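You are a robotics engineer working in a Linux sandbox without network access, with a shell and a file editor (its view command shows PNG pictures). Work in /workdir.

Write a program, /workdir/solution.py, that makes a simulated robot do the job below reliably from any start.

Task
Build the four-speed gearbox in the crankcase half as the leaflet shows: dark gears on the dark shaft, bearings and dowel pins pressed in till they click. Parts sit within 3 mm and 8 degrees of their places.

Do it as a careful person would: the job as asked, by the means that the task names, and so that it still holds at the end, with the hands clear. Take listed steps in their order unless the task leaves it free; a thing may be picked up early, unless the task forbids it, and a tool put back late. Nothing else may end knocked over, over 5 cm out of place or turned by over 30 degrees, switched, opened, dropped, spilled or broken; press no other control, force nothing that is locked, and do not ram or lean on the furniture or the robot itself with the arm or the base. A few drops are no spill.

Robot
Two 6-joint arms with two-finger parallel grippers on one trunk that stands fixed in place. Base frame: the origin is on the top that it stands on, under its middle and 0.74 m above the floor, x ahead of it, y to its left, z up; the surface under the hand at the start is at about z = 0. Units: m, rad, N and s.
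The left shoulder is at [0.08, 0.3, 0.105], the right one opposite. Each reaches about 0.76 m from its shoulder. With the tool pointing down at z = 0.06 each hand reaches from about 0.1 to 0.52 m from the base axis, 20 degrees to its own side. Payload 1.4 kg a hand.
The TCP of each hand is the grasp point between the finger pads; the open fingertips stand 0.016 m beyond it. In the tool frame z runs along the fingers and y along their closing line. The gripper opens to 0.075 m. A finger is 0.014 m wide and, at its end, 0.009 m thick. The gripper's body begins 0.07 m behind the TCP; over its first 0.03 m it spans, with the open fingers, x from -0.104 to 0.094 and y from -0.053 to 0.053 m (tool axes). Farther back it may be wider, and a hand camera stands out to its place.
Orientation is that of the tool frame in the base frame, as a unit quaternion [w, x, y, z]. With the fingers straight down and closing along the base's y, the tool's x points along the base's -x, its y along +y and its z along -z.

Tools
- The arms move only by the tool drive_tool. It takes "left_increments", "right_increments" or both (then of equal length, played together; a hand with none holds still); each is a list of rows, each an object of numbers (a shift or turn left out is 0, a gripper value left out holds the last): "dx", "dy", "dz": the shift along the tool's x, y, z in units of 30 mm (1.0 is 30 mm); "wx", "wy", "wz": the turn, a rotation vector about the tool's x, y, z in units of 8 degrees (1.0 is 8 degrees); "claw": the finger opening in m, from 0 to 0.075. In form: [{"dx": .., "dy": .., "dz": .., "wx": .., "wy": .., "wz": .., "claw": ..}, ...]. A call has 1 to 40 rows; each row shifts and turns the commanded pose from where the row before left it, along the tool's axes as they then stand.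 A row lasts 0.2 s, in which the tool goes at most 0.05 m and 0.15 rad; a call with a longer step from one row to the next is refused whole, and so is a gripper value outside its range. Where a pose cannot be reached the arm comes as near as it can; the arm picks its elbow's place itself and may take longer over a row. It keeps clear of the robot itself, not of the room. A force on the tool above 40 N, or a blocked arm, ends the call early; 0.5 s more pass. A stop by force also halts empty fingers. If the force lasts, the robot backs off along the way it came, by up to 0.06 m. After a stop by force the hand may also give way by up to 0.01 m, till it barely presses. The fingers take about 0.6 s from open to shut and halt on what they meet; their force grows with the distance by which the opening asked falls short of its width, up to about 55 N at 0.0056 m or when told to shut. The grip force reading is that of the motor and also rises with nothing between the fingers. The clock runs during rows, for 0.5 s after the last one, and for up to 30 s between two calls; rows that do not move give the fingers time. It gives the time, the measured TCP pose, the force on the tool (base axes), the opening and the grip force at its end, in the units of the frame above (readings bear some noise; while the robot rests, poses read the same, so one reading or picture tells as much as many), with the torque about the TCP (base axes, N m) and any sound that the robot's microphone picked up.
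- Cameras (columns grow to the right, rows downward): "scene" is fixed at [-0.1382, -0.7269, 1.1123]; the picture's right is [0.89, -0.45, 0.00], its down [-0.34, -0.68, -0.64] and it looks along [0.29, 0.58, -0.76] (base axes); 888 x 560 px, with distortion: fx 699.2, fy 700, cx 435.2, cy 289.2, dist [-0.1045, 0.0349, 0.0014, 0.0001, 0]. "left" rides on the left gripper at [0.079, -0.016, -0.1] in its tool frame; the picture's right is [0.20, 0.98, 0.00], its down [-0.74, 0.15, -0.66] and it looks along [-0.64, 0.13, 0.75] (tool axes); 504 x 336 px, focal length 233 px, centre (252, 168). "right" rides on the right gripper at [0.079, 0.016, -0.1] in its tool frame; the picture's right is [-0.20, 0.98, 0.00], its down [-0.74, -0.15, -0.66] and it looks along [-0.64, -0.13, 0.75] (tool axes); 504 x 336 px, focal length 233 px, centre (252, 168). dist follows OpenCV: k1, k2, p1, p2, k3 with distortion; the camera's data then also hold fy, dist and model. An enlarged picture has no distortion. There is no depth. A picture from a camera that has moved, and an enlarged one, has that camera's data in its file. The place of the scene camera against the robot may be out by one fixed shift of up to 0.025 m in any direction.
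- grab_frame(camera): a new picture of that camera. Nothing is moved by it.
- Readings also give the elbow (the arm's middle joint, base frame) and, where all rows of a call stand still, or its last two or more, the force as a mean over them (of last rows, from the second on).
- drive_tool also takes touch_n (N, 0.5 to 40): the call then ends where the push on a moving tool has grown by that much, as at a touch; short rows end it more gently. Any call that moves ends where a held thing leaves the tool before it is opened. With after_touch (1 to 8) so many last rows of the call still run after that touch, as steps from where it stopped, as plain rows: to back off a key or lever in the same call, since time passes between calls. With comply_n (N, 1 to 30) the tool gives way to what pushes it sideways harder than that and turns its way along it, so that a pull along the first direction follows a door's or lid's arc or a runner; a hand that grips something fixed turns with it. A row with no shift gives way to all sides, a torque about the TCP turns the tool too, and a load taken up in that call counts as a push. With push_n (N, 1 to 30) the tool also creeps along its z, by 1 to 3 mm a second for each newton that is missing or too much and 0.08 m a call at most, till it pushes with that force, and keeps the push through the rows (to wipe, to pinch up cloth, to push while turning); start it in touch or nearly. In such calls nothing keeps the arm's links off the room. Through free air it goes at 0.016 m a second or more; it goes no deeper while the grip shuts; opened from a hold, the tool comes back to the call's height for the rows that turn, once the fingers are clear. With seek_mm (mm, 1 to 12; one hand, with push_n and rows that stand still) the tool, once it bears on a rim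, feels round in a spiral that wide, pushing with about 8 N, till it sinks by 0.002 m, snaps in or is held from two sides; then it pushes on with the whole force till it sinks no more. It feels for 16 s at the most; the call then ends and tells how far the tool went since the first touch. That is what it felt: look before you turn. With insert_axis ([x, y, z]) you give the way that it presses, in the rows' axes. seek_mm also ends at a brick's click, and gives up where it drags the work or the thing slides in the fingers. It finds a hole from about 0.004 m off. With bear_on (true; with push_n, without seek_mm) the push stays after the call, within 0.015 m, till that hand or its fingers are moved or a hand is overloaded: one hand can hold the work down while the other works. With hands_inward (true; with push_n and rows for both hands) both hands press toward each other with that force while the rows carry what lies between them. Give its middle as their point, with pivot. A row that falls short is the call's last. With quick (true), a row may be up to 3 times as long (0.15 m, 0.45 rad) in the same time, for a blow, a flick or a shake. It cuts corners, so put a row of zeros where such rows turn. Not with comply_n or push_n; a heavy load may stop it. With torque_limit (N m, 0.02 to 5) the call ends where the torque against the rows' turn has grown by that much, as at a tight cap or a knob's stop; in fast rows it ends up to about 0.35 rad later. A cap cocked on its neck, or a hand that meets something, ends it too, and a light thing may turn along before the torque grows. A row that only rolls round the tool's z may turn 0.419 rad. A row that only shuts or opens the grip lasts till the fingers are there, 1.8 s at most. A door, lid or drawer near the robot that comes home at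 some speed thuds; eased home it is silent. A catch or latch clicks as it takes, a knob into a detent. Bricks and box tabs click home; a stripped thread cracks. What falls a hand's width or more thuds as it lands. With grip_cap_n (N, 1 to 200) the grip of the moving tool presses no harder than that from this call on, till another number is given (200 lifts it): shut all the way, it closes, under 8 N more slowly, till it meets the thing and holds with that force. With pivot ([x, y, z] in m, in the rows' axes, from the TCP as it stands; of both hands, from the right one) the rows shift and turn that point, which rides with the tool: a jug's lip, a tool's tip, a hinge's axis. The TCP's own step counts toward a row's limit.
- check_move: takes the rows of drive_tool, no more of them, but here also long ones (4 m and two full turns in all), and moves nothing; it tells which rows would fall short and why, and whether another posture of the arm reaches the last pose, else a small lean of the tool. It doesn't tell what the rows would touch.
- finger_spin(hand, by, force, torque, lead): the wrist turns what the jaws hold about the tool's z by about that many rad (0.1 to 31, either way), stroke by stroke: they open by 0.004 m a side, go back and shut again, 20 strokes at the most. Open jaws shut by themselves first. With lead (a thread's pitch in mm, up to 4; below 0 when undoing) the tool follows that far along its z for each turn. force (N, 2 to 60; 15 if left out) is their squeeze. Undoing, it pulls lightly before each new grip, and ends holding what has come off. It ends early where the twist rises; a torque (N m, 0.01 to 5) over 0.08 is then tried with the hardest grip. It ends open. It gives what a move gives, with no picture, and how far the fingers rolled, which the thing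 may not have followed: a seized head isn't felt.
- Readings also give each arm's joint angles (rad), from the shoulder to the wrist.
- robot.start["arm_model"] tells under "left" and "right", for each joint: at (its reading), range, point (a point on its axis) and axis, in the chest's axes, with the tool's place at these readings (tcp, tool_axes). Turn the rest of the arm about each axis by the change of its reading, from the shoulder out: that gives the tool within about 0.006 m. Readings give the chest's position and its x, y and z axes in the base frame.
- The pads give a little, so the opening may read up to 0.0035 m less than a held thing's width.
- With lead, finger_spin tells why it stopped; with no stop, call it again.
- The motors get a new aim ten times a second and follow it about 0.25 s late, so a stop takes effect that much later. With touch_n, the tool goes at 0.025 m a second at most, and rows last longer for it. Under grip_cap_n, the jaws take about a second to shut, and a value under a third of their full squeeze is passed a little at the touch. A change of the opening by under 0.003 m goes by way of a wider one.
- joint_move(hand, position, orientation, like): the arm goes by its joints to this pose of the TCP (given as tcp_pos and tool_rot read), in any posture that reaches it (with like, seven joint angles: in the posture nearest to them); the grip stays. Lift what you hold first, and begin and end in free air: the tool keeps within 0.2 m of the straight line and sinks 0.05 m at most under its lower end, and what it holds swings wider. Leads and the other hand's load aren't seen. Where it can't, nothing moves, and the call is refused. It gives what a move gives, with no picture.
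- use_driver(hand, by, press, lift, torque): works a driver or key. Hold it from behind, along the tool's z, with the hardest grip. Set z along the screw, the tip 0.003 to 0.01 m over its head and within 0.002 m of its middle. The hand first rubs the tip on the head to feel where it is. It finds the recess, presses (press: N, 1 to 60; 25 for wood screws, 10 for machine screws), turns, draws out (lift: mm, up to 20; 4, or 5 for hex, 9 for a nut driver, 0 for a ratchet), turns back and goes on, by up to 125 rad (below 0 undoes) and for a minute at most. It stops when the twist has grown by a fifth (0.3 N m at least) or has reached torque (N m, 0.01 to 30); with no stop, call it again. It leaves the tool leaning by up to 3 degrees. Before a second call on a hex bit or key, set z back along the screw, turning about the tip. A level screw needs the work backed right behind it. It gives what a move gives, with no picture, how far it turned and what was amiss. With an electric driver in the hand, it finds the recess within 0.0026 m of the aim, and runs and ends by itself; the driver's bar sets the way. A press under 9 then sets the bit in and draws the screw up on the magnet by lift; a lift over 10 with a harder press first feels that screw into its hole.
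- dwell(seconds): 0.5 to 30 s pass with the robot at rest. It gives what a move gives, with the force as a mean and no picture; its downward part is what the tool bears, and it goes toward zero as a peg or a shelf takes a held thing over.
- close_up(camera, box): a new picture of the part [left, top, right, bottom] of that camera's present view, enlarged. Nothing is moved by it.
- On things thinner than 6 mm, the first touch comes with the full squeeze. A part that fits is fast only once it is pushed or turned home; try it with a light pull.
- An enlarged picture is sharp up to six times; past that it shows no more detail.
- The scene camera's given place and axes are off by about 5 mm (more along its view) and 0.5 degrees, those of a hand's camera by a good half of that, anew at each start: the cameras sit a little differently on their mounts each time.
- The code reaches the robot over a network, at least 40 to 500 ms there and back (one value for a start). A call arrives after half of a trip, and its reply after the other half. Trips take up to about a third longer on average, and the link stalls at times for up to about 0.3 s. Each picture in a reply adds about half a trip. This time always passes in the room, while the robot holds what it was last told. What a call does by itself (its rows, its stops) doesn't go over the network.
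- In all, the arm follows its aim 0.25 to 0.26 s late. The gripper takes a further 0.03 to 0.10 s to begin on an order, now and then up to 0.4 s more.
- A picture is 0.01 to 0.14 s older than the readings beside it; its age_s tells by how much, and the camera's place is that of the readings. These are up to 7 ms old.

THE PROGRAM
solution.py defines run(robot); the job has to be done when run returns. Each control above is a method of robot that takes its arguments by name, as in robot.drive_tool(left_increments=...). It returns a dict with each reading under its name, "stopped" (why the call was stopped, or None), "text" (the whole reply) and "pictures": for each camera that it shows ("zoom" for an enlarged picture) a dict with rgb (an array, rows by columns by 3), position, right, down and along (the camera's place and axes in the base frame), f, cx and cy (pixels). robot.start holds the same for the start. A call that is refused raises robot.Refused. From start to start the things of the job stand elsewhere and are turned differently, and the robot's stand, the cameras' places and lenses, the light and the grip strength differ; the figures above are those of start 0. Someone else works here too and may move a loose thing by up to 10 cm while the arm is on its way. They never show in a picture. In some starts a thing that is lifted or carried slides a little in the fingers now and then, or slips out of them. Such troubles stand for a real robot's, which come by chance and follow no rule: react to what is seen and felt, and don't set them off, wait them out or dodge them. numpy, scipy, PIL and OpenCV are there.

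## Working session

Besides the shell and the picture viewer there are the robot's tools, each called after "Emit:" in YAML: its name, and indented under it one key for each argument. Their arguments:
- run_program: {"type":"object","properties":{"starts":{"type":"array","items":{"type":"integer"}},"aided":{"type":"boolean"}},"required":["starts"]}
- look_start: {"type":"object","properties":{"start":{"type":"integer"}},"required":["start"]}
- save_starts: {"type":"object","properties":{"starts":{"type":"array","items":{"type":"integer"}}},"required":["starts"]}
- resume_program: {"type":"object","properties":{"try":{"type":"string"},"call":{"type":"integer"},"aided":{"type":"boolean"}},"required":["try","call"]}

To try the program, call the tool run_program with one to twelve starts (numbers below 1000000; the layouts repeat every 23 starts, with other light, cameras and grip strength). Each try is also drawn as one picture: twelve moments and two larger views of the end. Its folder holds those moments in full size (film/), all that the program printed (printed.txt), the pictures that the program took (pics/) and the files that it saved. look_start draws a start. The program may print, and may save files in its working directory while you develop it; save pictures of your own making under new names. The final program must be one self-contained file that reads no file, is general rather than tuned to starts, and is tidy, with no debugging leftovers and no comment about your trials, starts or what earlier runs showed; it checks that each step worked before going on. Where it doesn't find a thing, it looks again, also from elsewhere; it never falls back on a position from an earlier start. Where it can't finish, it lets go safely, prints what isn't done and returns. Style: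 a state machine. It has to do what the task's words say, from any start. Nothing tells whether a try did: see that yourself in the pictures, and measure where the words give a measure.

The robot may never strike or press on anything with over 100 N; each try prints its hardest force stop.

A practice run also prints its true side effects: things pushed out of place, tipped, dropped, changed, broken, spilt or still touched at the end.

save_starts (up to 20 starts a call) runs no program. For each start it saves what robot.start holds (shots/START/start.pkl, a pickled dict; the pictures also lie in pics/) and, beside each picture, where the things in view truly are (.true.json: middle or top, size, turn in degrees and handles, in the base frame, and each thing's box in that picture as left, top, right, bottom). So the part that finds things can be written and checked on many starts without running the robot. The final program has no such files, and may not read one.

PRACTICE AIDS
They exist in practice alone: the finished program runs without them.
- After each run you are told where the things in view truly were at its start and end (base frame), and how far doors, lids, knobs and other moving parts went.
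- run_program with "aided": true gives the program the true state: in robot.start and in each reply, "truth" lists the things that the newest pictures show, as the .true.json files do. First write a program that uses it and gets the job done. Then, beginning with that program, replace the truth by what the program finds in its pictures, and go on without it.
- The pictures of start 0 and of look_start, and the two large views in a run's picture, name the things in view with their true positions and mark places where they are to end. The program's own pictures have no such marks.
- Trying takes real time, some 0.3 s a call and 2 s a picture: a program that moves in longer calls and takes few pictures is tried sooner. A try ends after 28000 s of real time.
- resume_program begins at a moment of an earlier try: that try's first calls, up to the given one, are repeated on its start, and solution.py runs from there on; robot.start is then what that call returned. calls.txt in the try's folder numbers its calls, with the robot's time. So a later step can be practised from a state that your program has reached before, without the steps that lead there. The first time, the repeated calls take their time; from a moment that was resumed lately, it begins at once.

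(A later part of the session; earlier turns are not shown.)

```bash
cd /workdir && F='grep -v rival\|TEXT'; awk '$1>=560 && $1<=580' runs/015_start8/log.txt | $F | cut -c1-200;echo; awk '$1>=622 && $1<=660' runs/015_start8/log.txt | $F | cut -c1-240; grep "dowel pin [L\[]" runs/015_start8/log.txt | head -8 | cut -c1-100,300-700
```

```text
 560  991.0   centre True 2 [-0.1  0.4] h 0.4
 563  993.5   fit shift drum q0.67 n182 d [1.  0.8 0.4] [-0.4 -0.5 -5.3] at [ 311.7 -702.1   24.1] z [-0.5  0.3]
 563  993.5   hold [14.7  0.3 68.1] [-14.   -0.3] w 30.6 
 563  993.5 CARRY 
 563  993.5   route 31 [ 29  29  44  44  44  44  44  44  48  74  80  88 133 114  80  57]
 565 1001.5   fit Case q0.85 n217 d [0.3 0.6 0.4] [-0.2  0.3  0.1] at [ 348.7 -288.4    0.4] z [0.3 0.2]
 566 1001.5   fit shift drum q0.68 n181 d [ 0.4 -0.5 -0.9] [  0.5   0.7 -10.1] at [ 403.2 -269.6   58.3] z [0.6 0.3]
 568 1004.9   hold [14.7 -0.3 69.1] [-14.8   0. ] w 30.6 short 0.0 spin 11.8
 568 1004.9 ALIGN 
 568 1004.9   centre True 0 [-1.  -0.1] h 1.1
 569 1004.9   fit Case q0.84 n139 d [-0.4  0.9  0.2] [-0.2  0.2 -0. ] at [ 348.1 -288.1    0.2] z [0.2 0.2]
 571 1007.6   centre True 2 [-0.5 -0. ] h 0.9
 571 1007.6 ENTER 
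 572 1009.6   lower [-1.   0.  -2.9] aim -7.0 F [-2.9  0.  -0.5]
 572 1009.6   height 6.1
 572 1009.6 INSERT 
 573 1011.0   contact line miss [-1.6  0.1  9. ] F [1.7 0.2 2.7]
 574 1012.4   bear 10 [0.6 0.  7.9] [ 390.7 -261.2  102.7] False
 575 1013.1   EXC Interrupted('the shaft sticks') ['insert:2276']
 575 1013.1 RECOVER 
 578 1016.7 CARRY 
 578 1016.7   route 21 [62 62 62 62 62 62 62 62 62 62 62 62 62 62 62 62 62 62 62 62 57]
 580 1022.0   fit Case q0.88 n170 d [-0.6 -2.6 -1.5] [-0.6  0.1 -0.8] at [ 347.8 -291.6   -1.5] z [0.1 0.6]

 622 1073.4   lower [ 1.3 -0.2  6.8] aim 5.5 F [ 0.1  0.5 -0.1]
 622 1073.4   height 16.8
 622 1073.4 ALIGN 
 622 1073.4   centre True 0 [ 0.1 -0.7] h 1.3
 623 1073.4   fit Case q0.82 n265 d [-0.4 -0.6  0.2] [ 0.2  0.1 -0.1] at [ 348.  -289.5    0.2] z [ 0.1 -0.2]
 624 1073.4   fit dowel pin q0.78 n60 d [ 2.2  0.6 -2.7] [ 1.5  0.9 -7.6] at [ 322.2 -197.5   54.9] z [1.2 0.5]
 626 1076.2   centre True 2 [-0.1 -0. ] h -2.0
 627 1076.2   fit Case q0.79 n245 d [-0.2 -0.1 -0.2] [-0.   0.1  0. ] at [ 348.2 -289.1   -0.2] z [0.1 0. ]
 627 1076.2   centre True 0 [ 0.1 -0. ] h -1.9
 627 1076.2 ENTER 
 628 1078.5   lower [-0.7 -0.7 -3.4] aim -7.0 F [-1.7 -0.7  3.1]
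 628 1078.5   height 6.6
 628 1078.5 INSERT 
 629 1079.8     . drive r 4  p [ 331.8 -205.6   72.3] F [0.9 0.6 4.9] w 8.4 57.1  {'heard': 'snap'}
 629 1079.8   bear 10 [0.9 0.6 4.9] [ 318.2 -199.    71.1] True
 630 1080.6   height -1.6
 630 1080.6 RELEASE 
 633 1084.3 CHECK 
 634 1084.3   fit Case q0.83 n291 d [ 0.7 -0.8  0.3] [-0.1 -0.1 -0.2] at [ 349.1 -289.8    0.3] z [-0.1  0.1]
 635 1084.3   fit dowel pin q0.57 n102 d [-0.6 -0.3  1.6] [1.3 0.8 0.2] at [ 318.  -198.8   42.6] z [1.4 0.3]
 635 1084.3    
 635 1084.3 CHOOSE ('dowel pin', 'far pin')
 635 1084.3   plan right relay [228.   1.   0.] True cost 24.0 tilt -10.0 spin -132.0 from [ 275.8 -330.8] 
 635 1084.3 APPROACH 
 639 1101.0   fit dowel pin q0.43 n119 d [-3.2 -2.7 -7.2] [-0.1 -0.8 11.7] at [ 272.5 -333.5   -7.2] z [-0.8  0.2]
 639 1101.0    
 639 1101.0 SEARCH 
 643 1109.1   detect 642 1 25s dowel pin PROPPED [ 277. -329.] 32
 643 1109.1   lost dowel pin []
 643 1109.1   case [ 348.4 -289.     0. ] card [ 528.2 -283.1    0. ] missing []
 643 1109.1    dowel pin PROPPED [ 277. -329.] 32
 643 1109.1 CHOOSE ('dowel pin', 'far pin')
 643 1109.1   plan right relay [228.   1.   0.] True cost 25.5 tilt -10.0 spin -132.0 from [ 277.3 -329.3] 
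 643 1109.1 APPROACH 
 646 1130.0   fit Case q0.94 n106 d [-0.2  0.   2.5] [ 0.4  0.2 -0.2] at [ 348.2 -288.9    2.5] z [ 0.2 -0.4]
 647 1130.0   fit dowel pin q0.63 n117 d [-11.6  -8.3 -14.6] [-9.4  7.5 16.8] at [ 265.5 -337.6  -17.1] z [8.2 9.4]
 648 1130.0    
 648 1130.0 GRASP 
 649 1133.0   EXC Interrupted('something holds the hand back') ['grasp:2135', 'line:2578', 'line:975', 'follow:2588', 'follow:955', 'check_free:966']
 649 1133.0 RECOVER 
 653 1137.5 CHOOSE ('dowel pin', 'far pin')
 653 1137.5   plan left  cost inf tilt -40.0 spin -180.0 from [ 267.1 -335.8] 
 653 1137.5 CHOOSE ('dowel pin', 'far pin')
 653 1137.5   plan left  cost inf tilt -40.0 spin -180.0 from [ 267.1 -335.8] 
 653 1137.5 CHOOSE ('dowel pin', 'far pin')
 653 1137.5 SEARCH 
 659 1157.1   detect 656 1 69s dowel pin PROPPED [ 277. -328.] 29
   7   10.5   detect 6 15 151s kick shaft [ 152. -544.] 161; shift drum [ 310. -700.] 144; bronze bu
   9   10.5   detect 8 15 134s yellow bright gear [ 258. -163.] 217; blue dark gear [ 113. -113.] 16
  11   10.5   detect 11 15 112s main shaft [ 457. -441.] 121; counter shaft [ 455. -497.] 109; dowel
  12   10.5   detect 12 15 86s yellow dark gear [ 487. -265.] 141; main shaft [ 457. -441.] 108; spa
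  77  271.1    bearing [ 228. -663.] 98; bearing [ 194. -218.] 97; main shaft [ 457. -441.] 121; couellow dark gear [ 487. -265.] 141; blue bright gear [352. 128.] 225; blue dark gear [ 110. -109.] 206; spacer ring [ 477. -375.] 94; spacer ring [ 302. -521.] 90; bronze bush [ 260. -575.] 112; bronze bush [ 234. -471.] 95; shift drum [ 310. -700.] 144; dowel pin [ 346. -474.] 38; dowel pin [ 276. -331.] 20
 643 1109.1   lost dowel pin []
 688 1260.7   detect 682 1 69s dowel pin PROPPED [ 275. -332.] 23; dowel pin LYING PROPPED [ 369. -2
 695 1287.3   detect 690 1 65s dowel pin LYING PROPPED [ 475. -406.] 24; dowel pin LYING PROPPED [ 4
```

```bash
cd /workdir; wc -l src/*.py; ls runs | tail -20; ls dev; df -h . | tail -1; nproc; free -m
```

```text
   100 src/a_geometry.py
   125 src/b_shapes.py
   230 src/c_vision.py
   239 src/d_parts.py
   371 src/e_arm.py
   250 src/f_planner.py
   167 src/g_choice.py
   242 src/h_search.py
   164 src/i_hand.py
   561 src/j_job.py
  2449 total
014_start2
014_start3
014_start4
014_start5
014_start6
014_start7
014_start8
014_start9
015_start0
015_start1
015_start10
015_start11
015_start2
015_start3
015_start4
015_start5
015_start6
015_start7
015_start8
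015_start9
a.png
b.png
ba0.pkl
ba1.pkl
ba2.pkl
ba3.pkl
build.py
c1.py
cases.pkl
common.py
data.py
drops.py
e2.py
e3.py
e4.py
ed.py
extra.py
g1.py
g2.py
g3.py
g4.py
g5.py
g6.py
g7.py
g8.py
hooks.py
ins.py
k0.py
k1.py
k2.py
k3.py
k4.py
k5.py
k6.py
k7.py
k8.py
leaflet.png
lib0.py
m1.png
mock.py
mont.py
o1.txt
o2.txt
obs.pkl
ov.py
p1.py
p2.py
plot.py
probe1.py
pv.py
q.py
rect.py
s1.py
s2.py
s3.py
s4.py
s5.py
s6.py
sm.py
st.py
t1.py
t2.py
t3.py
t4.py
t5.py
t6.py
t7.py
t8.py
t9.py
u1.py
v1.py
v2.py
vis0.py
x1.py
x10.py
x11.py
x12.py
x13.py
x2.py
x3.py
x4.py
x5.py
x6.py
x7.py
x8.py
x9.py
/dev/vda        252G  2.8G   79G   4% /
2
               total        used        free      shared  buff/cache   available
Mem:            3987         303        3682          13         234        3684
Swap:              0           0           0
```

```bash
cd /workdir; cat src/h_search.py
```

```text
# ---------------------------------------------------------------- finding parts

GRID = 4 * MM
LEAST_EVIDENCE = {name: 12 if name == "dowel pin" else 35 for name in KINDS}
STANDING_SPREAD = [3 * MM, 3 * MM, 4 * MM, 0.6 * DEG, 0.6 * DEG, 1]
LYING_SPREAD = [4 * MM, 6 * MM, 8 * MM, 8 * DEG, 1 * DEG, 1]
FREE_SPREAD = [8 * MM, 8 * MM, 8 * MM, 15 * DEG, 15 * DEG, 1]


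def tint_marks(view, kind, frame):
    """The points of a part at which the view should show a tint, in the part's frame, and that tint."""
    eye = apply(inverse(frame), view.eye)
    if not stands(frame) and (kind.tall or unit(eye)[2] < 0.3):
        return np.outer([0.2, 0.4, 0.6, 0.8], kind.shape.height * UP), TINTS[kind.flank]
    hidden = kind.shape.hides(kind.marks, eye, -0.3 * MM)
    return kind.marks if kind.tall or hidden.all() else kind.marks[~hidden], TINTS[kind.tint]


def tint_scores(view, kind, stance, places):
    """For parts in a stance at these places: is the kind's tint at its marks, and not beside its outline?"""
    shape, axis, feet = kind.shape, stance[:3, 2], places + stance[:3, 3]
    aside = unit(np.cross(feet - view.eye, axis))[:, None]
    away = np.cross(axis, aside)
    drums = shape.drums[:3] if kind.tall else shape.drums[-1:]
    beside = [(side * (radius + 5 * MM), 0, height) for radius, low, high in drums
              for height in np.arange(high - 2 * MM, low, -25 * MM) for side in (-1, 1)]
    if stands(stance):
        beside += [(0, drums[0][0] + 6 * MM, shape.height), (0, -shape.radius - 6 * MM, 0)]
    else:
        beside += [(0, 0, shape.height + 9 * MM), (0, 0, -9 * MM)]
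    beside = np.array(beside)
    outside = feet[:, None] + beside[:, :1] * aside + beside[:, 1:2] * away + beside[:, 2:] * axis
    marks, tint = tint_marks(view, kind, pose(places.mean(0)) @ stance)
    return view.tinted(places[:, None] + apply(stance, marks), tint).mean(1) * (1 - view.tinted(outside, tint).mean(1))


def outline_evidence(shape, fit):
    return max(fit.quality - 0.45, 0) * fit.count * shape.spacing / MM


def weigh(view, kind, fit):
    """The evidence that a fit gives for a kind of part: outline explained, as far as the tint agrees."""
    whole = len(kind.shape.edges(apply(inverse(fit.frame), view.eye))[0])
    marks, tint = tint_marks(view, kind, fit.frame)
    marks = apply(fit.frame, marks)
    marks = marks[view.sees(marks)]
    if fit.count < 0.55 * whole or not len(marks):
        return 0.0
    return outline_evidence(kind.shape, fit) * np.interp(view.tinted(marks[None], tint).mean(), [0.15, 0.25, 0.6], [0, 0.6, 1])


def convincing(part):
    return part.evidence > 2.5 * LEAST_EVIDENCE[part.name]


def slewed(part, angles):
    """The part's frame, turned on the bench about its middle."""
    return list(pose(part.place) @ about(2, np.array(angles)) @ pose(-part.place) @ part.frame)


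def examine(view, part):
    """The part as the view shows it near where it is supposed to rest."""
    shape, frame = part.shape, part.frame
    if part.propped:
        fit = locate(view, shape, frame, FREE_SPREAD, 8 * MM, starts=variants(view, shape, frame, 8 * DEG, 0.04))
    elif part.standing:
        fit = locate(view, shape, frame, STANDING_SPREAD, 8 * MM, 2, level=True)
    else:
        fit = locate(view, shape, frame, LYING_SPREAD, 12 * MM, 3, True, slewed(part, np.arange(-8, 9, 2) * DEG))
    origin = fit.frame[:3, 3] if part.propped else view.on_plane(view.project(fit.frame[:3, 3]), frame[2, 3])
    brightness = np.median(sample(view.rgb, view.project(apply(fit.frame, part.kind.marks))[None]))
    return replace(part, frame=part.resting(pose(origin, fit.frame[:3, :3])), evidence=weigh(view, part.kind, fit),
                   brightness=float(brightness))


def rivals(part, names):
    """What else a part might be: one that lies the other way round, or a ring or gear of much the same size."""
    if part.kind.tall:
        ends_swapped = pose(part.shape.middle) @ about(0, np.pi) @ pose(-part.shape.middle)
        turned = part.frame @ ends_swapped if part.propped else slewed(part, [np.pi])[0]
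        return [] if part.standing else [replace(part, frame=turned)]
    return [replace(part, name=name) for name in names if name != part.name and part.standing
            and not KINDS[name].tall and abs(KINDS[name].shape.radius - part.shape.radius) < 5 * MM]


def in_view(view, parts, count):
    """The likeliest of these parts that are not hidden."""
    return [part for part in distinct(parts, 0.3) if view.sees(apply(part.frame, [0.8 * part.shape.height * UP]))[0]][:count]


def tint_suspects(view, region, name, stances):
    """Where in a region (a grid of places on the bench) the tints suggest a part in one of these stances."""
    kind, shown = KINDS[name], view.contains(view.project(region + 0.02 * UP), -10)
    if not shown.any():
        return []
    scores = np.zeros((len(stances), *shown.shape), np.float32)
    for layer, stance in zip(scores, stances):
        layer[shown] = np.concatenate([tint_scores(view, kind, stance, places)
                                       for places in np.array_split(region[shown], min(4, shown.sum()))])
        layer[:] = 0.5 * layer + 0.5 * cv2.blur(layer, (3, 3))
    best = scores.max(0)
    peaks = np.argwhere((best >= cv2.dilate(best, np.ones((7, 7)))) & (best > 0.2))
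    return in_view(view, [Part(name, pose(region[i, j]) @ stances[scores[:, i, j].argmax()], best[i, j]) for i, j in peaks], 7)


def outline_suspects(view, name, anchors, radius):
    """Where within a radius of these frames the edges suggest a part, the likeliest first."""
    kind = KINDS[name]
    hits = [hit for anchor in anchors if view.contains(view.project(apply(anchor, kind.shape.middle)), -30)
            for hit in slide(view, kind.shape, anchor, radius, 2, level=True, whole=True)]
    hits.sort(key=lambda hit: -hit[0])
    return [Part(name, frame, score * (0.3 + tint_scores(view, kind, frame, np.zeros((1, 3)))[0])) for score, frame in hits[:150]]


def suspects(view, region, name, stances):
    anchors = [pose(place) @ stance for place in region[11::22, 11::22].reshape(-1, 3) for stance in stances]
    return distinct(tint_suspects(view, region, name, stances) + in_view(view, outline_suspects(view, name, anchors, 0.05), 3), 0.1)


def propped_suspects(view, region, name, bench):
    """Where the edges suggest a part that has come to rest in any pose on or against something."""
    shape, places = KINDS[name].shape, region[4::8, 4::8].reshape(-1, 3)
    places = places[bench.room(places) < max(shape.radius, shape.height / 2)]
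    places[:, 2] = bench.support(places, 5 * MM)
    step = 9 * DEG if shape.height > 0.05 else 22 * DEG
    turns = [about(2, yaw) @ about(1, tip) @ pose(-shape.middle) for tip in np.array([4, 25, 48, 70, 90]) * DEG
             for yaw in np.arange(0, 2 * np.pi, step / np.sin(tip))]
    turns = [raised(turn, -np.min(part_balls(shape, turn) @ [0, 0, 1, -1])) for turn in turns]
    parts = outline_suspects(view, name, [pose(place) @ turn for place in places[places[:, 2] < 0.13] for turn in turns], 0.02)
    return [replace(part, propped=True) for part in in_view(view, [part for part in parts if bench.bears(part)], 6)]


def detect(look, view, region, bench, names, known, lost):
    """The parts of these kinds that a view shows in a region, the doubtful ones checked by a closer look. The lost kinds
    may have fallen over, and a find may turn out to be of another known kind."""
    parts = [part for name in names for part in suspects(view, region, name, [pose(HOLDER_FOOT * UP * (name in IN_HOLDER))])]
    for name in lost.intersection(names):
        parts += suspects(view, region, name, about(2, np.arange(0, 360, 12) * DEG) @ KINDS[name].lying)
        parts += suspects(view, region, name, [np.eye(4)]) if name in IN_HOLDER else []
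    parts = [examine(view, part) for part in parts if part.name not in lost or bench.bears(part)]
    finds = confirmed(look, view, [replace(part, propped=part.name in lost and bench.props(part)) for part in parts], known)
    for name in lost.intersection(names).difference(find.name for find in finds if convincing(find)):
        hunted = confirmed(look, view, [examine(view, part) for part in propped_suspects(view, region, name, bench)], [])
        finds += [find for find in hunted if bench.bears(find)]
    return distinct(finds)


def confirmed(look, view, parts, known):
    """Those of these parts or of their rivals that hold up, where need be in an enlarged picture."""
    finds = []
    for part in distinct([part for part in parts if part.evidence > 0.4 * LEAST_EVIDENCE[part.name]])[:12]:
        sure = convincing(part) and part.tidy
        closer = view if sure else look(box(part.frame, part.shape.radius + 0.012, part.shape.height))
        finds += [examine(closer, other) for other in (part, *rivals(part, known))]
    return distinct([find for find in finds if find.evidence > LEAST_EVIDENCE[find.name] * (1 if find.tidy else 1.6)])


def distinct(parts, share=1.0):
    """Of parts that claim the same place, the one with the most evidence; share scales the room that each takes."""
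    kept = []
    for part in sorted(parts, key=lambda part: -part.evidence):
        if all(np.linalg.norm(part.place - other.place) > share * (part.shape.radius + other.shape.radius)
               for other in kept):
            kept.append(part)
    return kept


def paired(shafts):
    """The two shafts that stand side by side in their holder, the darker one as the main shaft."""
    pairs = [(a, b) for a in shafts for b in shafts
             if a.brightness < b.brightness and abs(np.linalg.norm(a.place - b.place) - HOLDER_PITCH) < 7 * MM]
    pair = max(pairs, key=lambda pair: pair[0].evidence * pair[1].evidence, default=())
    return [Part(name, shaft.frame, shaft.evidence, shaft.brightness) for name, shaft in zip(IN_HOLDER, pair)]


def grid(low, high):
    """Places on the bench between two corners."""
    return np.stack(np.meshgrid(np.arange(low[0], high[0], GRID), np.arange(low[1], high[1], GRID), [0.0]), -1)[:, :, 0]


def box(frame, radius, height):
    return apply(frame, [(x, y, z) for x in (-radius, radius) for y in (-radius, radius) for z in (0, height)])


def beam(start, end, radius):
    return post(radius, np.linalg.norm(end - start) / MM), pose(start, swing(UP, unit(end - start)))


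class Lookout:
    """The scene camera. The bench frame is its frame, levelled by the case."""
    CASE_SPREAD = [0.02, 0.02, 0.02, 1 * DEG, 1 * DEG, 0.1]
    CARD_SPREAD = [0.02, 0.02, 3 * MM, 0.6 * DEG, 1 * DEG, 2 * DEG]
    SPAN = 0.165

    def __init__(self, robot, bench):
        self.robot, self.bench = robot, bench
        self.whole = View(robot.start["pictures"]["scene"])

    def look(self, points=None):
        view = take_picture(self.robot, "scene", self.whole, points)
        view.pose = self.whole.pose
        view.blockers = [beam(np.zeros(3), UP, 30)]
        for arm in self.bench.arms:
            frames = links(arm.side, arm.joints)
            chain = [shoulder(arm.side) * [1, 1, 0]] + [frame[:3, 3] for frame in frames]
            view.blockers += [beam(start, end, 48) for start, end in zip(chain, chain[1:])]
        return view

    def find_case(self):
        """Finds the case and levels the camera by it; tells whether it was seen."""
        view = self.look()
        anchors = [pose([x, y, 0]) @ about(2, yaw * DEG) for x in (0.28, 0.44) for y in np.arange(-0.56, 0.5, 0.16)
                   for yaw in range(-24, 25, 6)]
        anchors = [frame for frame in anchors if view.contains(view.project(frame[:3, 3]))]
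        hits = sorted((hit for frame in anchors for hit in slide(view, CASE, frame, 0.09, 2, level=True)),
                      key=lambda hit: -hit[0])
        fits = [refine([view], CASE, frame, self.CASE_SPREAD, 2) for _, frame in hits[:10]]
        if not fits:
            return False
        frame = max(fits, key=lambda fit: (fit.quality - 0.45) * fit.count).frame
        fit = refine([self.look(box(frame @ pose(CASE.middle), 0.1, 0))], CASE, frame, self.CASE_SPREAD, 6)
        if fit.quality < 0.55 or fit.count < 300:
            return False
        self.bench.case = upright(raised(fit.frame, -fit.frame[2, 3]))
        self.whole.pose = self.bench.case @ inverse(fit.frame) @ self.whole.pose
        return True

    def find_card(self):
        """Finds the leaflet's card behind the case; tells whether it was seen."""
        view = self.look()
        starts = [pose(self.bench.case[:3, 3] + [x, y, 0]) for x in (0.15, 0.185, 0.22) for y in np.linspace(-0.06, 0.06, 5)]
        hits = sorted((hit for frame in starts for hit in slide(view, CARD, frame, 0.025, 3, level=True)),
                      key=lambda hit: -hit[0])
        fits = [refine([view], CARD, frame, self.CARD_SPREAD, reach) for _, frame in hits[:10] for reach in (4, 8)]
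        fit = max(fits, key=lambda fit: fit.quality, default=Fit(starts[0]))
        self.bench.card = upright(raised(fit.frame, -fit.frame[2, 3]))
        return fit.quality > 0.6

    def tiles(self):
        """The middles of enlarged views that cover the bench round the case."""
        middles = [np.array([x, self.bench.case[1, 3] + y, 0]) for x in (0.21, 0.51) for y in (-0.32, 0, 0.32)]
        return [middle for middle in middles if self.whole.contains(self.whole.project(box(pose(middle), 0.1, 0))).any()]
```

```bash
cd /workdir; cat src/c_vision.py
```

```text
# ---------------------------------------------------------------- fitting shapes to pictures

class View:
    """A picture, its lens, the pose of its camera and what hides things from it."""
    DIRECTIONS = 12

    def __init__(self, picture):
        left, _, right = np.linalg.svd(np.array([picture[key] for key in ("right", "down", "along")], float).T)
        self.pose = pose(picture["position"], left @ right)
        self.focal = np.array([picture["f"], picture.get("fy", picture["f"])], float)
        self.centre = np.array([picture["cx"], picture["cy"]]) - 0.5
        self.distortion = picture.get("dist")
        self.rgb = np.asarray(picture["rgb"], np.float32)
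        self.size = np.array(self.rgb.shape[1::-1])
        self.blockers = []
        self.cache = {}

    @property
    def eye(self):
        return self.pose[:3, 3]

    def distort(self, plane):
        if self.distortion is None:
            return plane
        k1, k2, p1, p2, k3 = self.distortion
        x, y = np.clip(plane[..., 0], -1.3, 1.3), np.clip(plane[..., 1], -1.3, 1.3)
        r2 = x * x + y * y
        gain = 1 + r2 * (k1 + r2 * (k2 + r2 * k3))
        return np.stack([x * gain + 2 * p1 * x * y + p2 * (r2 + 2 * x * x),
                         y * gain + p1 * (r2 + 2 * y * y) + 2 * p2 * x * y], -1)

    def project(self, points):
        local = apply(inverse(self.pose), points)
        return self.distort(local[..., :2] / np.maximum(local[..., 2:], 1e-4)) * self.focal + self.centre

    def on_plane(self, pixels, height):
        """Where the rays through these pixels meet a level plane."""
        wanted = (np.asarray(pixels, float) - self.centre) / self.focal
        plane = wanted
        for _ in range(6):
            plane = plane + wanted - self.distort(plane)
        rays = np.concatenate([plane, np.ones_like(plane[..., :1])], -1) @ self.pose[:3, :3].T
        return self.eye + rays * (height - self.eye[2]) / np.minimum(rays[..., 2:], -1e-3)

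    def scale(self, point):
        """Pixels to a metre at this point."""
        return self.focal[0] / max((point - self.eye) @ self.pose[:3, 2], 0.02)

    def contains(self, pixels, border=2):
        return np.all((pixels >= border) & (pixels < self.size - border - 1), axis=-1)

    def sees(self, points):
        clear = self.contains(self.project(points))
        for shape, frame in self.blockers:
            back = inverse(frame)
            clear &= ~shape.hides(apply(back, points), apply(back, self.eye), 0.7 * MM)
        return clear

    def gradients(self, shrink=1):
        """Colour gradients along x and y and the local brightness, as seven channels."""
        if ("gradients", shrink) not in self.cache:
            image = self.rgb
            if shrink > 1:
                image = cv2.resize(image, None, fx=1 / shrink, fy=1 / shrink, interpolation=cv2.INTER_AREA)
            image = cv2.GaussianBlur(image, (0, 0), 0.8)
            grey = image.mean(2, keepdims=True)
            image = grey + 2 * (image - grey)
            level = cv2.GaussianBlur(grey, (0, 0), 2.5) + 40
            self.cache["gradients", shrink] = (cv2.Sobel(image, -1, 1, 0, scale=1 / 8),
                                               cv2.Sobel(image, -1, 0, 1, scale=1 / 8), level)
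        return self.cache["gradients", shrink]

    def edge_maps(self, shrink):
        """For each direction, how surely an edge with that normal runs by each pixel."""
        if ("maps", shrink) not in self.cache:
            gx, gy, level = self.gradients(shrink)
            xx, xy, yy = (gx * gx).mean(2), (gx * gy).mean(2), (gy * gy).mean(2)
            size = np.sqrt(xx + yy)
            normal = 0.5 * np.arctan2(2 * xy, xx - yy)
            strength = edge_strength(size / level) * np.clip(size / (cv2.dilate(size, np.ones((3, 3))) + 1e-6), 0, 1) ** 3
            maps = []
            for k in range(self.DIRECTIONS):
                match = strength * np.maximum(np.cos(2 * (normal - k * np.pi / self.DIRECTIONS)), 0) ** 3
                maps.append(cv2.GaussianBlur(cv2.dilate(match.astype(np.float32), np.ones((2, 2))), (0, 0), 0.6))
            self.cache["maps", shrink] = np.array(maps)
        return self.cache["maps", shrink]

    def tinted(self, points, tint):
        """For rows of points, how far the colour at each lies within a tint's ranges."""
        if tint not in self.cache:
            red, green, blue = np.moveaxis(np.log(cv2.GaussianBlur(self.rgb, (0, 0), 0.7) + 12), -1, 0)
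            a, b = red - green, blue - green
            self.cache[tint] = ((a > tint[0]) & (a < tint[1]) & (b > tint[2]) & (b < tint[3])).astype(np.float32)
        return sample(self.cache[tint], self.project(points))


def edge_strength(contrast):
    return contrast ** 2 / (contrast ** 2 + 0.018 ** 2)


def sample(image, pixels):
    pixels = pixels.astype(np.float32)
    return cv2.remap(image, pixels[..., 0], pixels[..., 1], cv2.INTER_LINEAR, borderMode=cv2.BORDER_REPLICATE)


def visible_edges(view, shape, frame):
    """The points and directions of the shape's edges that the view shows, in the shape's frame."""
    points, tangents = shape.edges(apply(inverse(frame), view.eye))
    keep = view.sees(apply(frame, points))
    return points[keep], tangents[keep]


def image_edges(view, frame, points, tangents):
    pixels = view.project(apply(frame, points))
    along = unit(view.project(apply(frame, points + 0.1 * MM * tangents)) - pixels)
    return pixels, np.stack([-along[:, 1], along[:, 0]], 1)


def nearest_edges(view, pixels, normals, reach):
    """Across each outline point, the offset to the likeliest edge and that edge's strength."""
    gx, gy, level = view.gradients()
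    steps = np.arange(-np.ceil(2 * reach) - 2, np.ceil(2 * reach) + 3)
    line = pixels[:, None] + steps[None, :, None] * normals[:, None]
    gx, gy, nx, ny = sample(gx, line), sample(gy, line), normals[:, 0, None, None], normals[:, 1, None, None]
    across = np.sqrt(((gx * nx + gy * ny) ** 2).mean(2))
    along = np.sqrt(((gy * nx - gx * ny) ** 2).mean(2))
    before, middle, after = across[:, :-2], across[:, 1:-1], across[:, 2:]
    contrast = middle / sample(level, line)[:, 1:-1]
    strength = edge_strength(contrast) * (middle ** 2 / (middle ** 2 + along[:, 1:-1] ** 2 + 1e-9)) ** 3
    strength *= (middle >= before) & (middle > after)
    offset = steps[1:-1] + np.clip(0.5 * (before - after) / np.minimum(before + after - 2 * middle, -1e-6), -0.5, 0.5)
    best = np.argmax(strength * contrast ** 0.3 * np.exp(-0.5 * (offset / reach) ** 2), axis=1)
    rows = np.arange(len(pixels))
    return offset[rows, best], strength[rows, best]


@dataclass
class Fit:
    """A shape's pose, the share of its visible outline found there, and how well the pose is fixed."""
    frame: np.ndarray
    quality: float = 0.0
    count: int = 0
    information: np.ndarray = None


def refine(views, shape, frame, spread, reach, prior=None):
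    """Moves a shape until its outline lies on the pictures' edges; spread is the prior's uncertainty."""
    prior = frame if prior is None else prior
    stiffness = np.diag(1 / np.asarray(spread, float) ** 2)
    result = Fit(frame)
    for number, width in enumerate(np.r_[np.geomspace(max(reach, 1.2), 1.2, 6), 1.2, 1.2]):
        if number % 3 == 0:
            outlines = [(view, *visible_edges(view, shape, frame)) for view in views]
            outlines = [outline for outline in outlines if len(outline[1]) >= 8]
            if not outlines:
                return result
        slopes, offsets, strengths = [], [], []
        for view, points, tangents in outlines:
            pixels, normals = image_edges(view, frame, points, tangents)
            offset, strength = nearest_edges(view, pixels, normals, width)
            world = apply(frame, points)
            shift = np.stack([((view.project(world + 1e-5 * axis) - pixels) * normals).sum(1) / 1e-5
                              for axis in frame[:3, :3].T], 1)
            slopes.append(np.hstack([shift, np.cross(points, shift)]))
            offsets.append(offset)
            strengths.append(strength * view.contains(pixels))
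        slope, offset, strength = np.vstack(slopes), np.concatenate(offsets), np.concatenate(strengths)
        step, pull = np.zeros(6), stiffness @ twist_between(frame, prior)
        for _ in range(3):
            weight = strength / (1 + ((offset - slope @ step) / width) ** 2) ** 2 / width ** 2
            information = slope.T @ (weight[:, None] * slope) * min(1.0, 80 / len(offset))
            push = slope.T @ (weight * offset) * min(1.0, 80 / len(offset))
            step = np.linalg.solve(information + stiffness, push + pull)
        frame = nudged(frame, step)
        quality = np.mean(strength * np.exp(-0.5 * ((offset - slope @ step) / 1.2) ** 2))
        result = Fit(frame, float(quality), len(offset), information)
    return result


def slide(view, shape, frame, radius, count, level=False, whole=False):
    """Slides the outline, or what is in view of it, over the picture by up to radius (m), across the view or level;
    gives the best scores and their frames."""
    points, tangents = shape.edges(apply(inverse(frame), view.eye)) if whole else visible_edges(view, shape, frame)
    if len(points) < 12:
        return []
    middle = apply(frame, shape.middle)
    scale = view.scale(middle)
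    shrink = int(np.clip(round(scale * shape.grain), 1, 4))
    every = max(1, len(points) // 150)
    pixels, normals = image_edges(view, frame, points[::every], tangents[::every])
    maps = view.edge_maps(shrink)
    span = int(np.ceil(radius * scale / shrink))
    bins = np.rint(np.arctan2(normals[:, 1], normals[:, 0]) / np.pi * view.DIRECTIONS).astype(int) % view.DIRECTIONS
    total = np.zeros((2 * span + 1, 2 * span + 1), np.float32)
    for (x, y), k in zip(((pixels + 0.5) / shrink + 0.5).astype(int).tolist(), bins.tolist()):
        x0, y0 = max(x - span, 0), max(y - span, 0)
        patch = maps[k, y0:max(y + span + 1, 0), x0:max(x + span + 1, 0)]
        x0, y0 = x0 - x + span, y0 - y + span
        total[y0:y0 + patch.shape[0], x0:x0 + patch.shape[1]] += patch
    rows, columns = np.nonzero(total >= cv2.dilate(total, np.ones((5, 5))))
    hits = []
    for index in np.argsort(-total[rows, columns])[:count]:
        shift = np.array([columns[index] - span, rows[index] - span]) * shrink
        move = view.on_plane(view.project(middle) + shift, middle[2]) - middle if level \
            else view.pose[:3, :2] @ shift / scale
        hits.append((total[rows[index], columns[index]] / len(pixels), pose(move) @ frame))
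    return hits


def variants(view, shape, frame, angle, share):
    """The frame, also tipped toward the camera and spun by an angle, and nearer or farther by a share."""
    middle, steps = apply(frame, shape.middle), (0, -1, 1)
    return [pose(middle + (middle - view.eye) * share * far, rotation(view.pose[:3, 0] * angle * tip))
            @ pose(-middle) @ frame @ about(2, angle * spin) for far in steps for tip in steps for spin in steps]


def locate(view, shape, frame, spread, radius, tries=3, level=False, starts=None):
    """Finds a shape within radius (m) of a frame or of other starts, whichever way its teeth stand."""
    spins = np.arange(4) * np.pi / 2 / shape.teeth if shape.teeth else [0.0]
    hits = [hit for start in starts or [frame] for spin in spins
            for hit in slide(view, shape, start @ about(2, spin), radius, tries, level)]
    hits.sort(key=lambda hit: -hit[0])
    reach = 2.0 * np.clip(round(view.scale(apply(frame, shape.middle)) * shape.grain), 1, 4)
    fits = [refine([view], shape, start, spread, reach, frame @ about(2, twist_between(frame, start)[5]))
            for _, start in hits[:tries]]
    best = max(fits, key=lambda fit: fit.quality, default=Fit(frame))
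    if best.quality > 0.35 and not level:
        prior = frame @ about(2, twist_between(frame, best.frame)[5])
        best = max(best, refine([view], shape, best.frame, spread, 1.5 * reach, prior), key=lambda fit: fit.quality)
    return best
```

```bash
cd /workdir; cat src/j_job.py | head -300
```

```text
# ---------------------------------------------------------------- the job

class State(Enum):
    SURVEY = auto()
    SEARCH = auto()
    CHOOSE = auto()
    APPROACH = auto()
    GRASP = auto()
    CARRY = auto()
    ALIGN = auto()
    ENTER = auto()
    INSERT = auto()
    RELEASE = auto()
    PRESS = auto()
    CHECK = auto()
    SET_DOWN = auto()
    INSPECT = auto()
    STRAIGHTEN = auto()
    RESEAT = auto()
    RECOVER = auto()
    RETIRE = auto()
    DONE = auto()


class Job:
    """The state machine: each state is a method that returns the next state."""
    SWINGS = [-1.7, -0.6, 0.4]
    TAPS = [radius * MM * np.array([np.cos(2.4 * tap), np.sin(2.4 * tap), 0])
            for tap, radius in enumerate([0, 0, 1.2, 1.4, 1.6, 1.8, 2.0, 2.3, 2.6, 2.9, 3.2, 3.5])]
    PATIENCE = 14

    def __init__(self, robot):
        self.robot, self.bench = robot, Bench()
        self.hands = self.bench.arms = [Hand(robot, name, self.bench) for name in ("left", "right")]
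        self.lookout = Lookout(robot, self.bench)
        self.steps, self.placed, self.refuted, self.loosened, self.faults = leaflet_steps(), [], [], [], []
        self.hand = self.plan = self.goal = self.unseen = self.askew = self.broken_off = None
        self.tries = self.taps = self.setbacks = self.presses = 0
        self.lost, self.short, self.sure = {}, 0.0, False

    def run(self):
        state = State.SURVEY
        while state is not State.DONE:
            try:
                state = getattr(self, state.name.lower())()
            except (Interrupted, self.robot.Refused):
                self.tries += 1
                self.broken_off = self.broken_off if state is State.RECOVER else state
                state = State.RECOVER if self.tries < 2 * self.PATIENCE else State.DONE
        for fault in [f"{step.kind} ({step.hole}) is not in place" for step in self.steps] + self.faults:
            print(f"Not done: {fault}.")

    @property
    def step(self):
        return self.steps[0]

    # ---- the two arms

    def park(self, inward=-0.6):
        """Folds both arms up high, swung inward by an angle."""
        joints = np.array([inward, -0.3, 1.1, 1.5, np.pi / 2, 0])
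        for hand in sorted(self.hands, key=lambda hand: hand is not self.hand):
            if np.abs(hand.joints - joints).max() > 0.1:
                self.hand = hand
                hand.travel(joints)
        self.hand = None

    def use(self, hand):
        """Makes this the working hand; on its first use it takes its bearings from the case."""
        if hand is not self.hand:
            if self.hand is not None:
                self.park()
            self.hand = hand
        if hand.calibration.learnt_at is None:
            hand.overlook(apply(self.bench.case, CASE.middle))
            hand.find_fingers()
            hand.sight_case(0.05)
            hand.sight_case()

    # ---- finding things

    def wanted(self):
        return [step.kind for step in self.steps]

    def missing(self, strict=False):
        """The kinds of which too few are known; strictly, a lost part counts only where it is seen convincingly."""
        found = [part.name for part in self.bench.loose if convincing(part) or not (strict and part.name in self.lost)]
        return [name for name in KINDS if found.count(name) < self.wanted().count(name)]

    def doubted(self, find):
        """Whether closer looks have twice refuted such a find."""
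        return sum(find.name == part.name and np.linalg.norm(find.place - part.place) < 0.01 for part in self.refuted) > 1

    def take_stock(self, finds):
        """Adds finds to the loose parts, keeping as many of each kind as are still wanted."""
        bench, finds = self.bench, [find for find in finds if not self.doubted(find)]
        if all(name in self.missing() for name in IN_HOLDER):
            pair = paired([find for find in finds if find.in_holder])
            finds = [find for find in finds if not find.in_holder] + pair
            if pair:
                along = about(2, heading(pair[1].place - pair[0].place))
                bench.holder = pose(pair[0].place) @ along @ pose([0.082, -0.012, 0])
        finds = [find for find in finds if not any(
            part.in_holder and np.linalg.norm(find.place - part.place) < 0.02 for part in bench.loose)]
        parts = distinct(bench.loose + finds)
        bench.loose = [part for name in KINDS
                       for part in [part for part in parts if part.name == name][:self.wanted().count(name)]]

    def from_hand(self, middle, turn=0.0):
        """Takes the nearer hand over a place; gives that hand and the place."""
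        self.use(min(self.hands, key=lambda hand: np.linalg.norm(middle - hand.foot[:3, 3]) - 0.12 * (hand is self.hand)))
        try:
            self.hand.overlook(middle, turn)
        except Interrupted:
            self.hand.anchor()
        return self.hand, [middle]

    def rounds(self):
        """Ever wider rounds of looks, each a camera and the places that it looks at: where the part was lost and into
        the case, from the scene camera, and from the hands at whatever has not been seen yet."""
        case, clue = apply(self.bench.case, CASE.middle) * [1, 1, 0], self.lost.get(self.step.kind)
        places = grid((0.06, case[1] - 0.45), (0.62, case[1] + 0.42))[::5, ::5].reshape(-1, 3)
        self.unseen = places = places[self.bench.room(places) > 5 * MM]
        clues = [] if clue is None else [clue, case] if np.linalg.norm(clue - case) < 0.25 else [clue]
        for middle, turn in product(clues, (0, 0.9, -0.9)):
            yield self.from_hand(middle, turn)
        for inward in self.SWINGS:
            self.park(inward)
            yield self.lookout, self.lookout.tiles()
        for turn in (0, 0.6):
            middle = case
            while len(self.unseen) > 2:
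                gains = (np.linalg.norm(self.unseen - self.unseen[:, None], axis=-1) < 0.11).sum(1)
                middle = self.unseen[np.argmax(gains / (0.5 + np.linalg.norm(self.unseen - middle, axis=1)))]
                self.unseen = self.unseen[np.linalg.norm(self.unseen - middle, axis=1) > 0.05]
                yield self.from_hand(middle, turn)
            self.unseen = places

    def survey(self):
        """Finds the case and the card, with the arms swung out of the scene camera's way."""
        for inward in self.SWINGS:
            self.park(inward)
            if self.lookout.find_case() and (self.lookout.find_card() or inward == self.SWINGS[-1]):
                return State.SEARCH
        return State.RETIRE if self.bench.card is None else State.SEARCH

    def scan(self, camera, middle):
        """The missing parts that a camera shows round a place."""
        def look(points):
            view = camera.look(points)
            view.blockers += self.bench.fixed_blockers()
            return view
        view, unseen = look(box(pose(middle), camera.SPAN, 0.04)), self.unseen
        self.unseen = unseen[~(view.sees(unseen) & view.sees(unseen + 0.02 * UP) & (np.abs(unseen - middle).max(1) < 0.17))]
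        return detect(look, view, grid(middle - 0.18, middle + 0.18), self.bench, self.missing(strict=True),
                      set(self.wanted()), set(self.lost))

    def search(self):
        """Looks for the parts that are not yet known: at first for all of them, later for those that are needed next."""
        first = self.unseen is None
        if not first:
            self.lost.setdefault(self.step.kind, None)
        for number, (camera, middles) in enumerate(self.rounds()):
            self.take_stock([find for middle in middles for find in self.scan(camera, middle)])
            missing = self.missing(strict=number < 5)
            if not missing or not (first or self.step.kind in missing):
                break
        return State.CHOOSE if first or self.candidates() else State.RETIRE

    def refute(self, part, place):
        """Forgets a part that is not as it seemed to be."""
        self.bench.loose = [other for other in self.bench.loose
                            if other is not part and not (part.in_holder and other.in_holder)]
        self.refuted.append(Part(part.name, pose(place)))
        self.lost[part.name] = place

    def candidates(self):
        return [part for part in self.bench.loose if part.name == self.step.kind]

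    # ---- fetching a part

    def choose(self):
        """Picks the part, the hand and the hold for the next step."""
        if not self.steps:
            return State.INSPECT
        self.tries += 1
        if self.tries > self.PATIENCE:
            return State.RETIRE
        if not self.candidates():
            return State.SEARCH
        self.plan = plan_step(self.bench, self.step, self.candidates(), self.hand)
        if self.plan.cost > HOPELESS:
            if not self.unbar():
                self.refute(self.plan.part, self.plan.part.place)
            return State.CHOOSE
        self.use(self.plan.hand)
        return State.APPROACH

    def unbar(self):
        """Forgets which tool poses have failed; tells whether there were any."""
        barred = any(hand.barred for hand in self.hands)
        for hand in self.hands:
            hand.barred = []
        return barred

    def approach(self):
        """Goes above the part and makes sure that it is there and of the right kind."""
        hand, part = self.hand, self.plan.part
        hand.anchor()
        hand.travel(hand.joints_for(raised(self.plan.pick, pick_rise(part))), pick_opening(part.kind))
        place = part.place
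        view = hand.sight_loose(part, first=True)
        others = [] if view is None else [examine(view, rival) for rival in rivals(part, set(self.wanted()))]
        others = [other for other in others if other.evidence > 1.1 * part.evidence]
        if view is None or others:
            self.refute(part, place)
            self.take_stock(others)
            return State.SEARCH if part.name in self.missing() else State.CHOOSE
        if np.linalg.norm(part.place - place) > 0.015:
            return State.CHOOSE
        if not hand.reaches(self.plan.pick):
            raise Interrupted("the robot would be in its own way")
        return State.GRASP

    def grasp(self):
        """Brings the fingers round the part, grips it and lifts it."""
        hand, plan, part = self.hand, self.plan, self.plan.part
        tips, rise = TIP * UP, pick_rise(part) - 0.014
        hand.line(raised(plan.pick, rise))
        hand.centre(tips, apply(raised(plan.pick, rise), tips), 0, (1.5 * MM, 4 * MM))
        hand.line(raised(plan.pick, 4 * MM), stride=0.007)
        if hand.sight_loose(part, first=False) is None:
            raise Unseen("the part between the fingers")
        hand.centre(tips, apply(plan.pick, tips), 0, (1 * MM, 0.8 * MM))
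        hand.grip(0)
        if not -4.5 * MM < hand.opening - part.kind.width < (4.5 if part.shape.teeth else 1.5) * MM:
            raise Interrupted("the grip is not the part's width")
        self.bench.loose.remove(part)
        self.goal, self.taps, self.setbacks = None, 0, 0
        hand.take(part)
        hand.rise(LOOK_RISE)
        hand.sight_held()
        return State.CARRY if plan.stop is None else State.SET_DOWN

    def set_down(self):
        """Puts the held part on a free place on the bench, to be gripped anew."""
        hand, part = self.hand, self.hand.part
        options = []
        for stop in [self.plan.stop or part, *stops_for(self.bench, part)]:
            rating = rate_loose(hand, stop, hand.hold[None], part, 0.1)
            costs = rating.cost[0] + 30 * (rating.short[0] > drop_allowed(stop)) + 5 * (stop is not self.plan.stop)
            options += zip(costs, rating.frames, rating.short[0])
        _, self.goal, short = min(options, key=lambda option: option[0])
        hand.travel(hand.joints_for(self.tool_at(short + LOOK_RISE)))
        with suppress(Unseen):
            hand.sight_held()
        hand.line(self.tool_at(short + 4 * MM), stride=6 * MM)
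        hand.line(self.tool_at(short - 3 * MM), stride=2 * MM, free=False)
        part.frame = Part(part.name, self.goal).resting(hand.part_with().frame)
        self.bench.loose.append(part)
        hand.let_go(pick_rise(part))
        return State.CHOOSE

    # ---- building it in

    def tool_at(self, height, centre=None):
        """The tool frame that has the held part this high above its goal, and over another centre if one is given."""
        frame = raised(self.goal, height)
        if centre is not None:
            frame[:2, 3] = centre[:2]
        return frame @ inverse(self.hand.hold)

    def height(self):
        """How far the held part's foot is above its goal."""
        return (self.hand.tool @ self.hand.carried - self.goal)[2, 3]

    def shaft(self, hole):
        return next(part for part in self.bench.built if part.name == hole + " shaft")

    def mouth(self):
        """The middle of the hole's rim or of the shaft's end."""
        if self.step.threaded:
            shaft = self.shaft(self.step.hole)
            return apply(shaft.frame, shaft.shape.height * UP)
        return apply(self.goal, self.step.depth * UP)

    def lookout_frame(self):
        """Where the hand stops above the mouth: aside, so as to see a shaft's end or to keep off tall neighbours."""
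        hand, frame = self.hand, self.tool_at(self.step.depth + LOOK_RISE)
        if self.step.threaded:
            away = unit((self.mouth() - (frame @ hand.mount)[:3, 3]) * [1, 1, 0])
            shifts = np.outer([1, 0.5, 0], away * (hand.part.shape.radius - 8 * MM))
        else:
            shifts = np.vstack([np.zeros(3), circle(0.01, 0, np.inf)[0]])
        frames = np.array([pose(shift) @ frame for shift in shifts])
        clear = np.minimum(clearance(self.bench, frames, hand.balls()), 8 * MM if self.step.threaded else 0.02)
        return frames[np.argmax(clear + np.minimum(joint_room(hand.joints_for(frames)), 0.02))]

    def carry(self):
        """Takes the part above its place, and measures the case, the hold and the shaft anew."""
```

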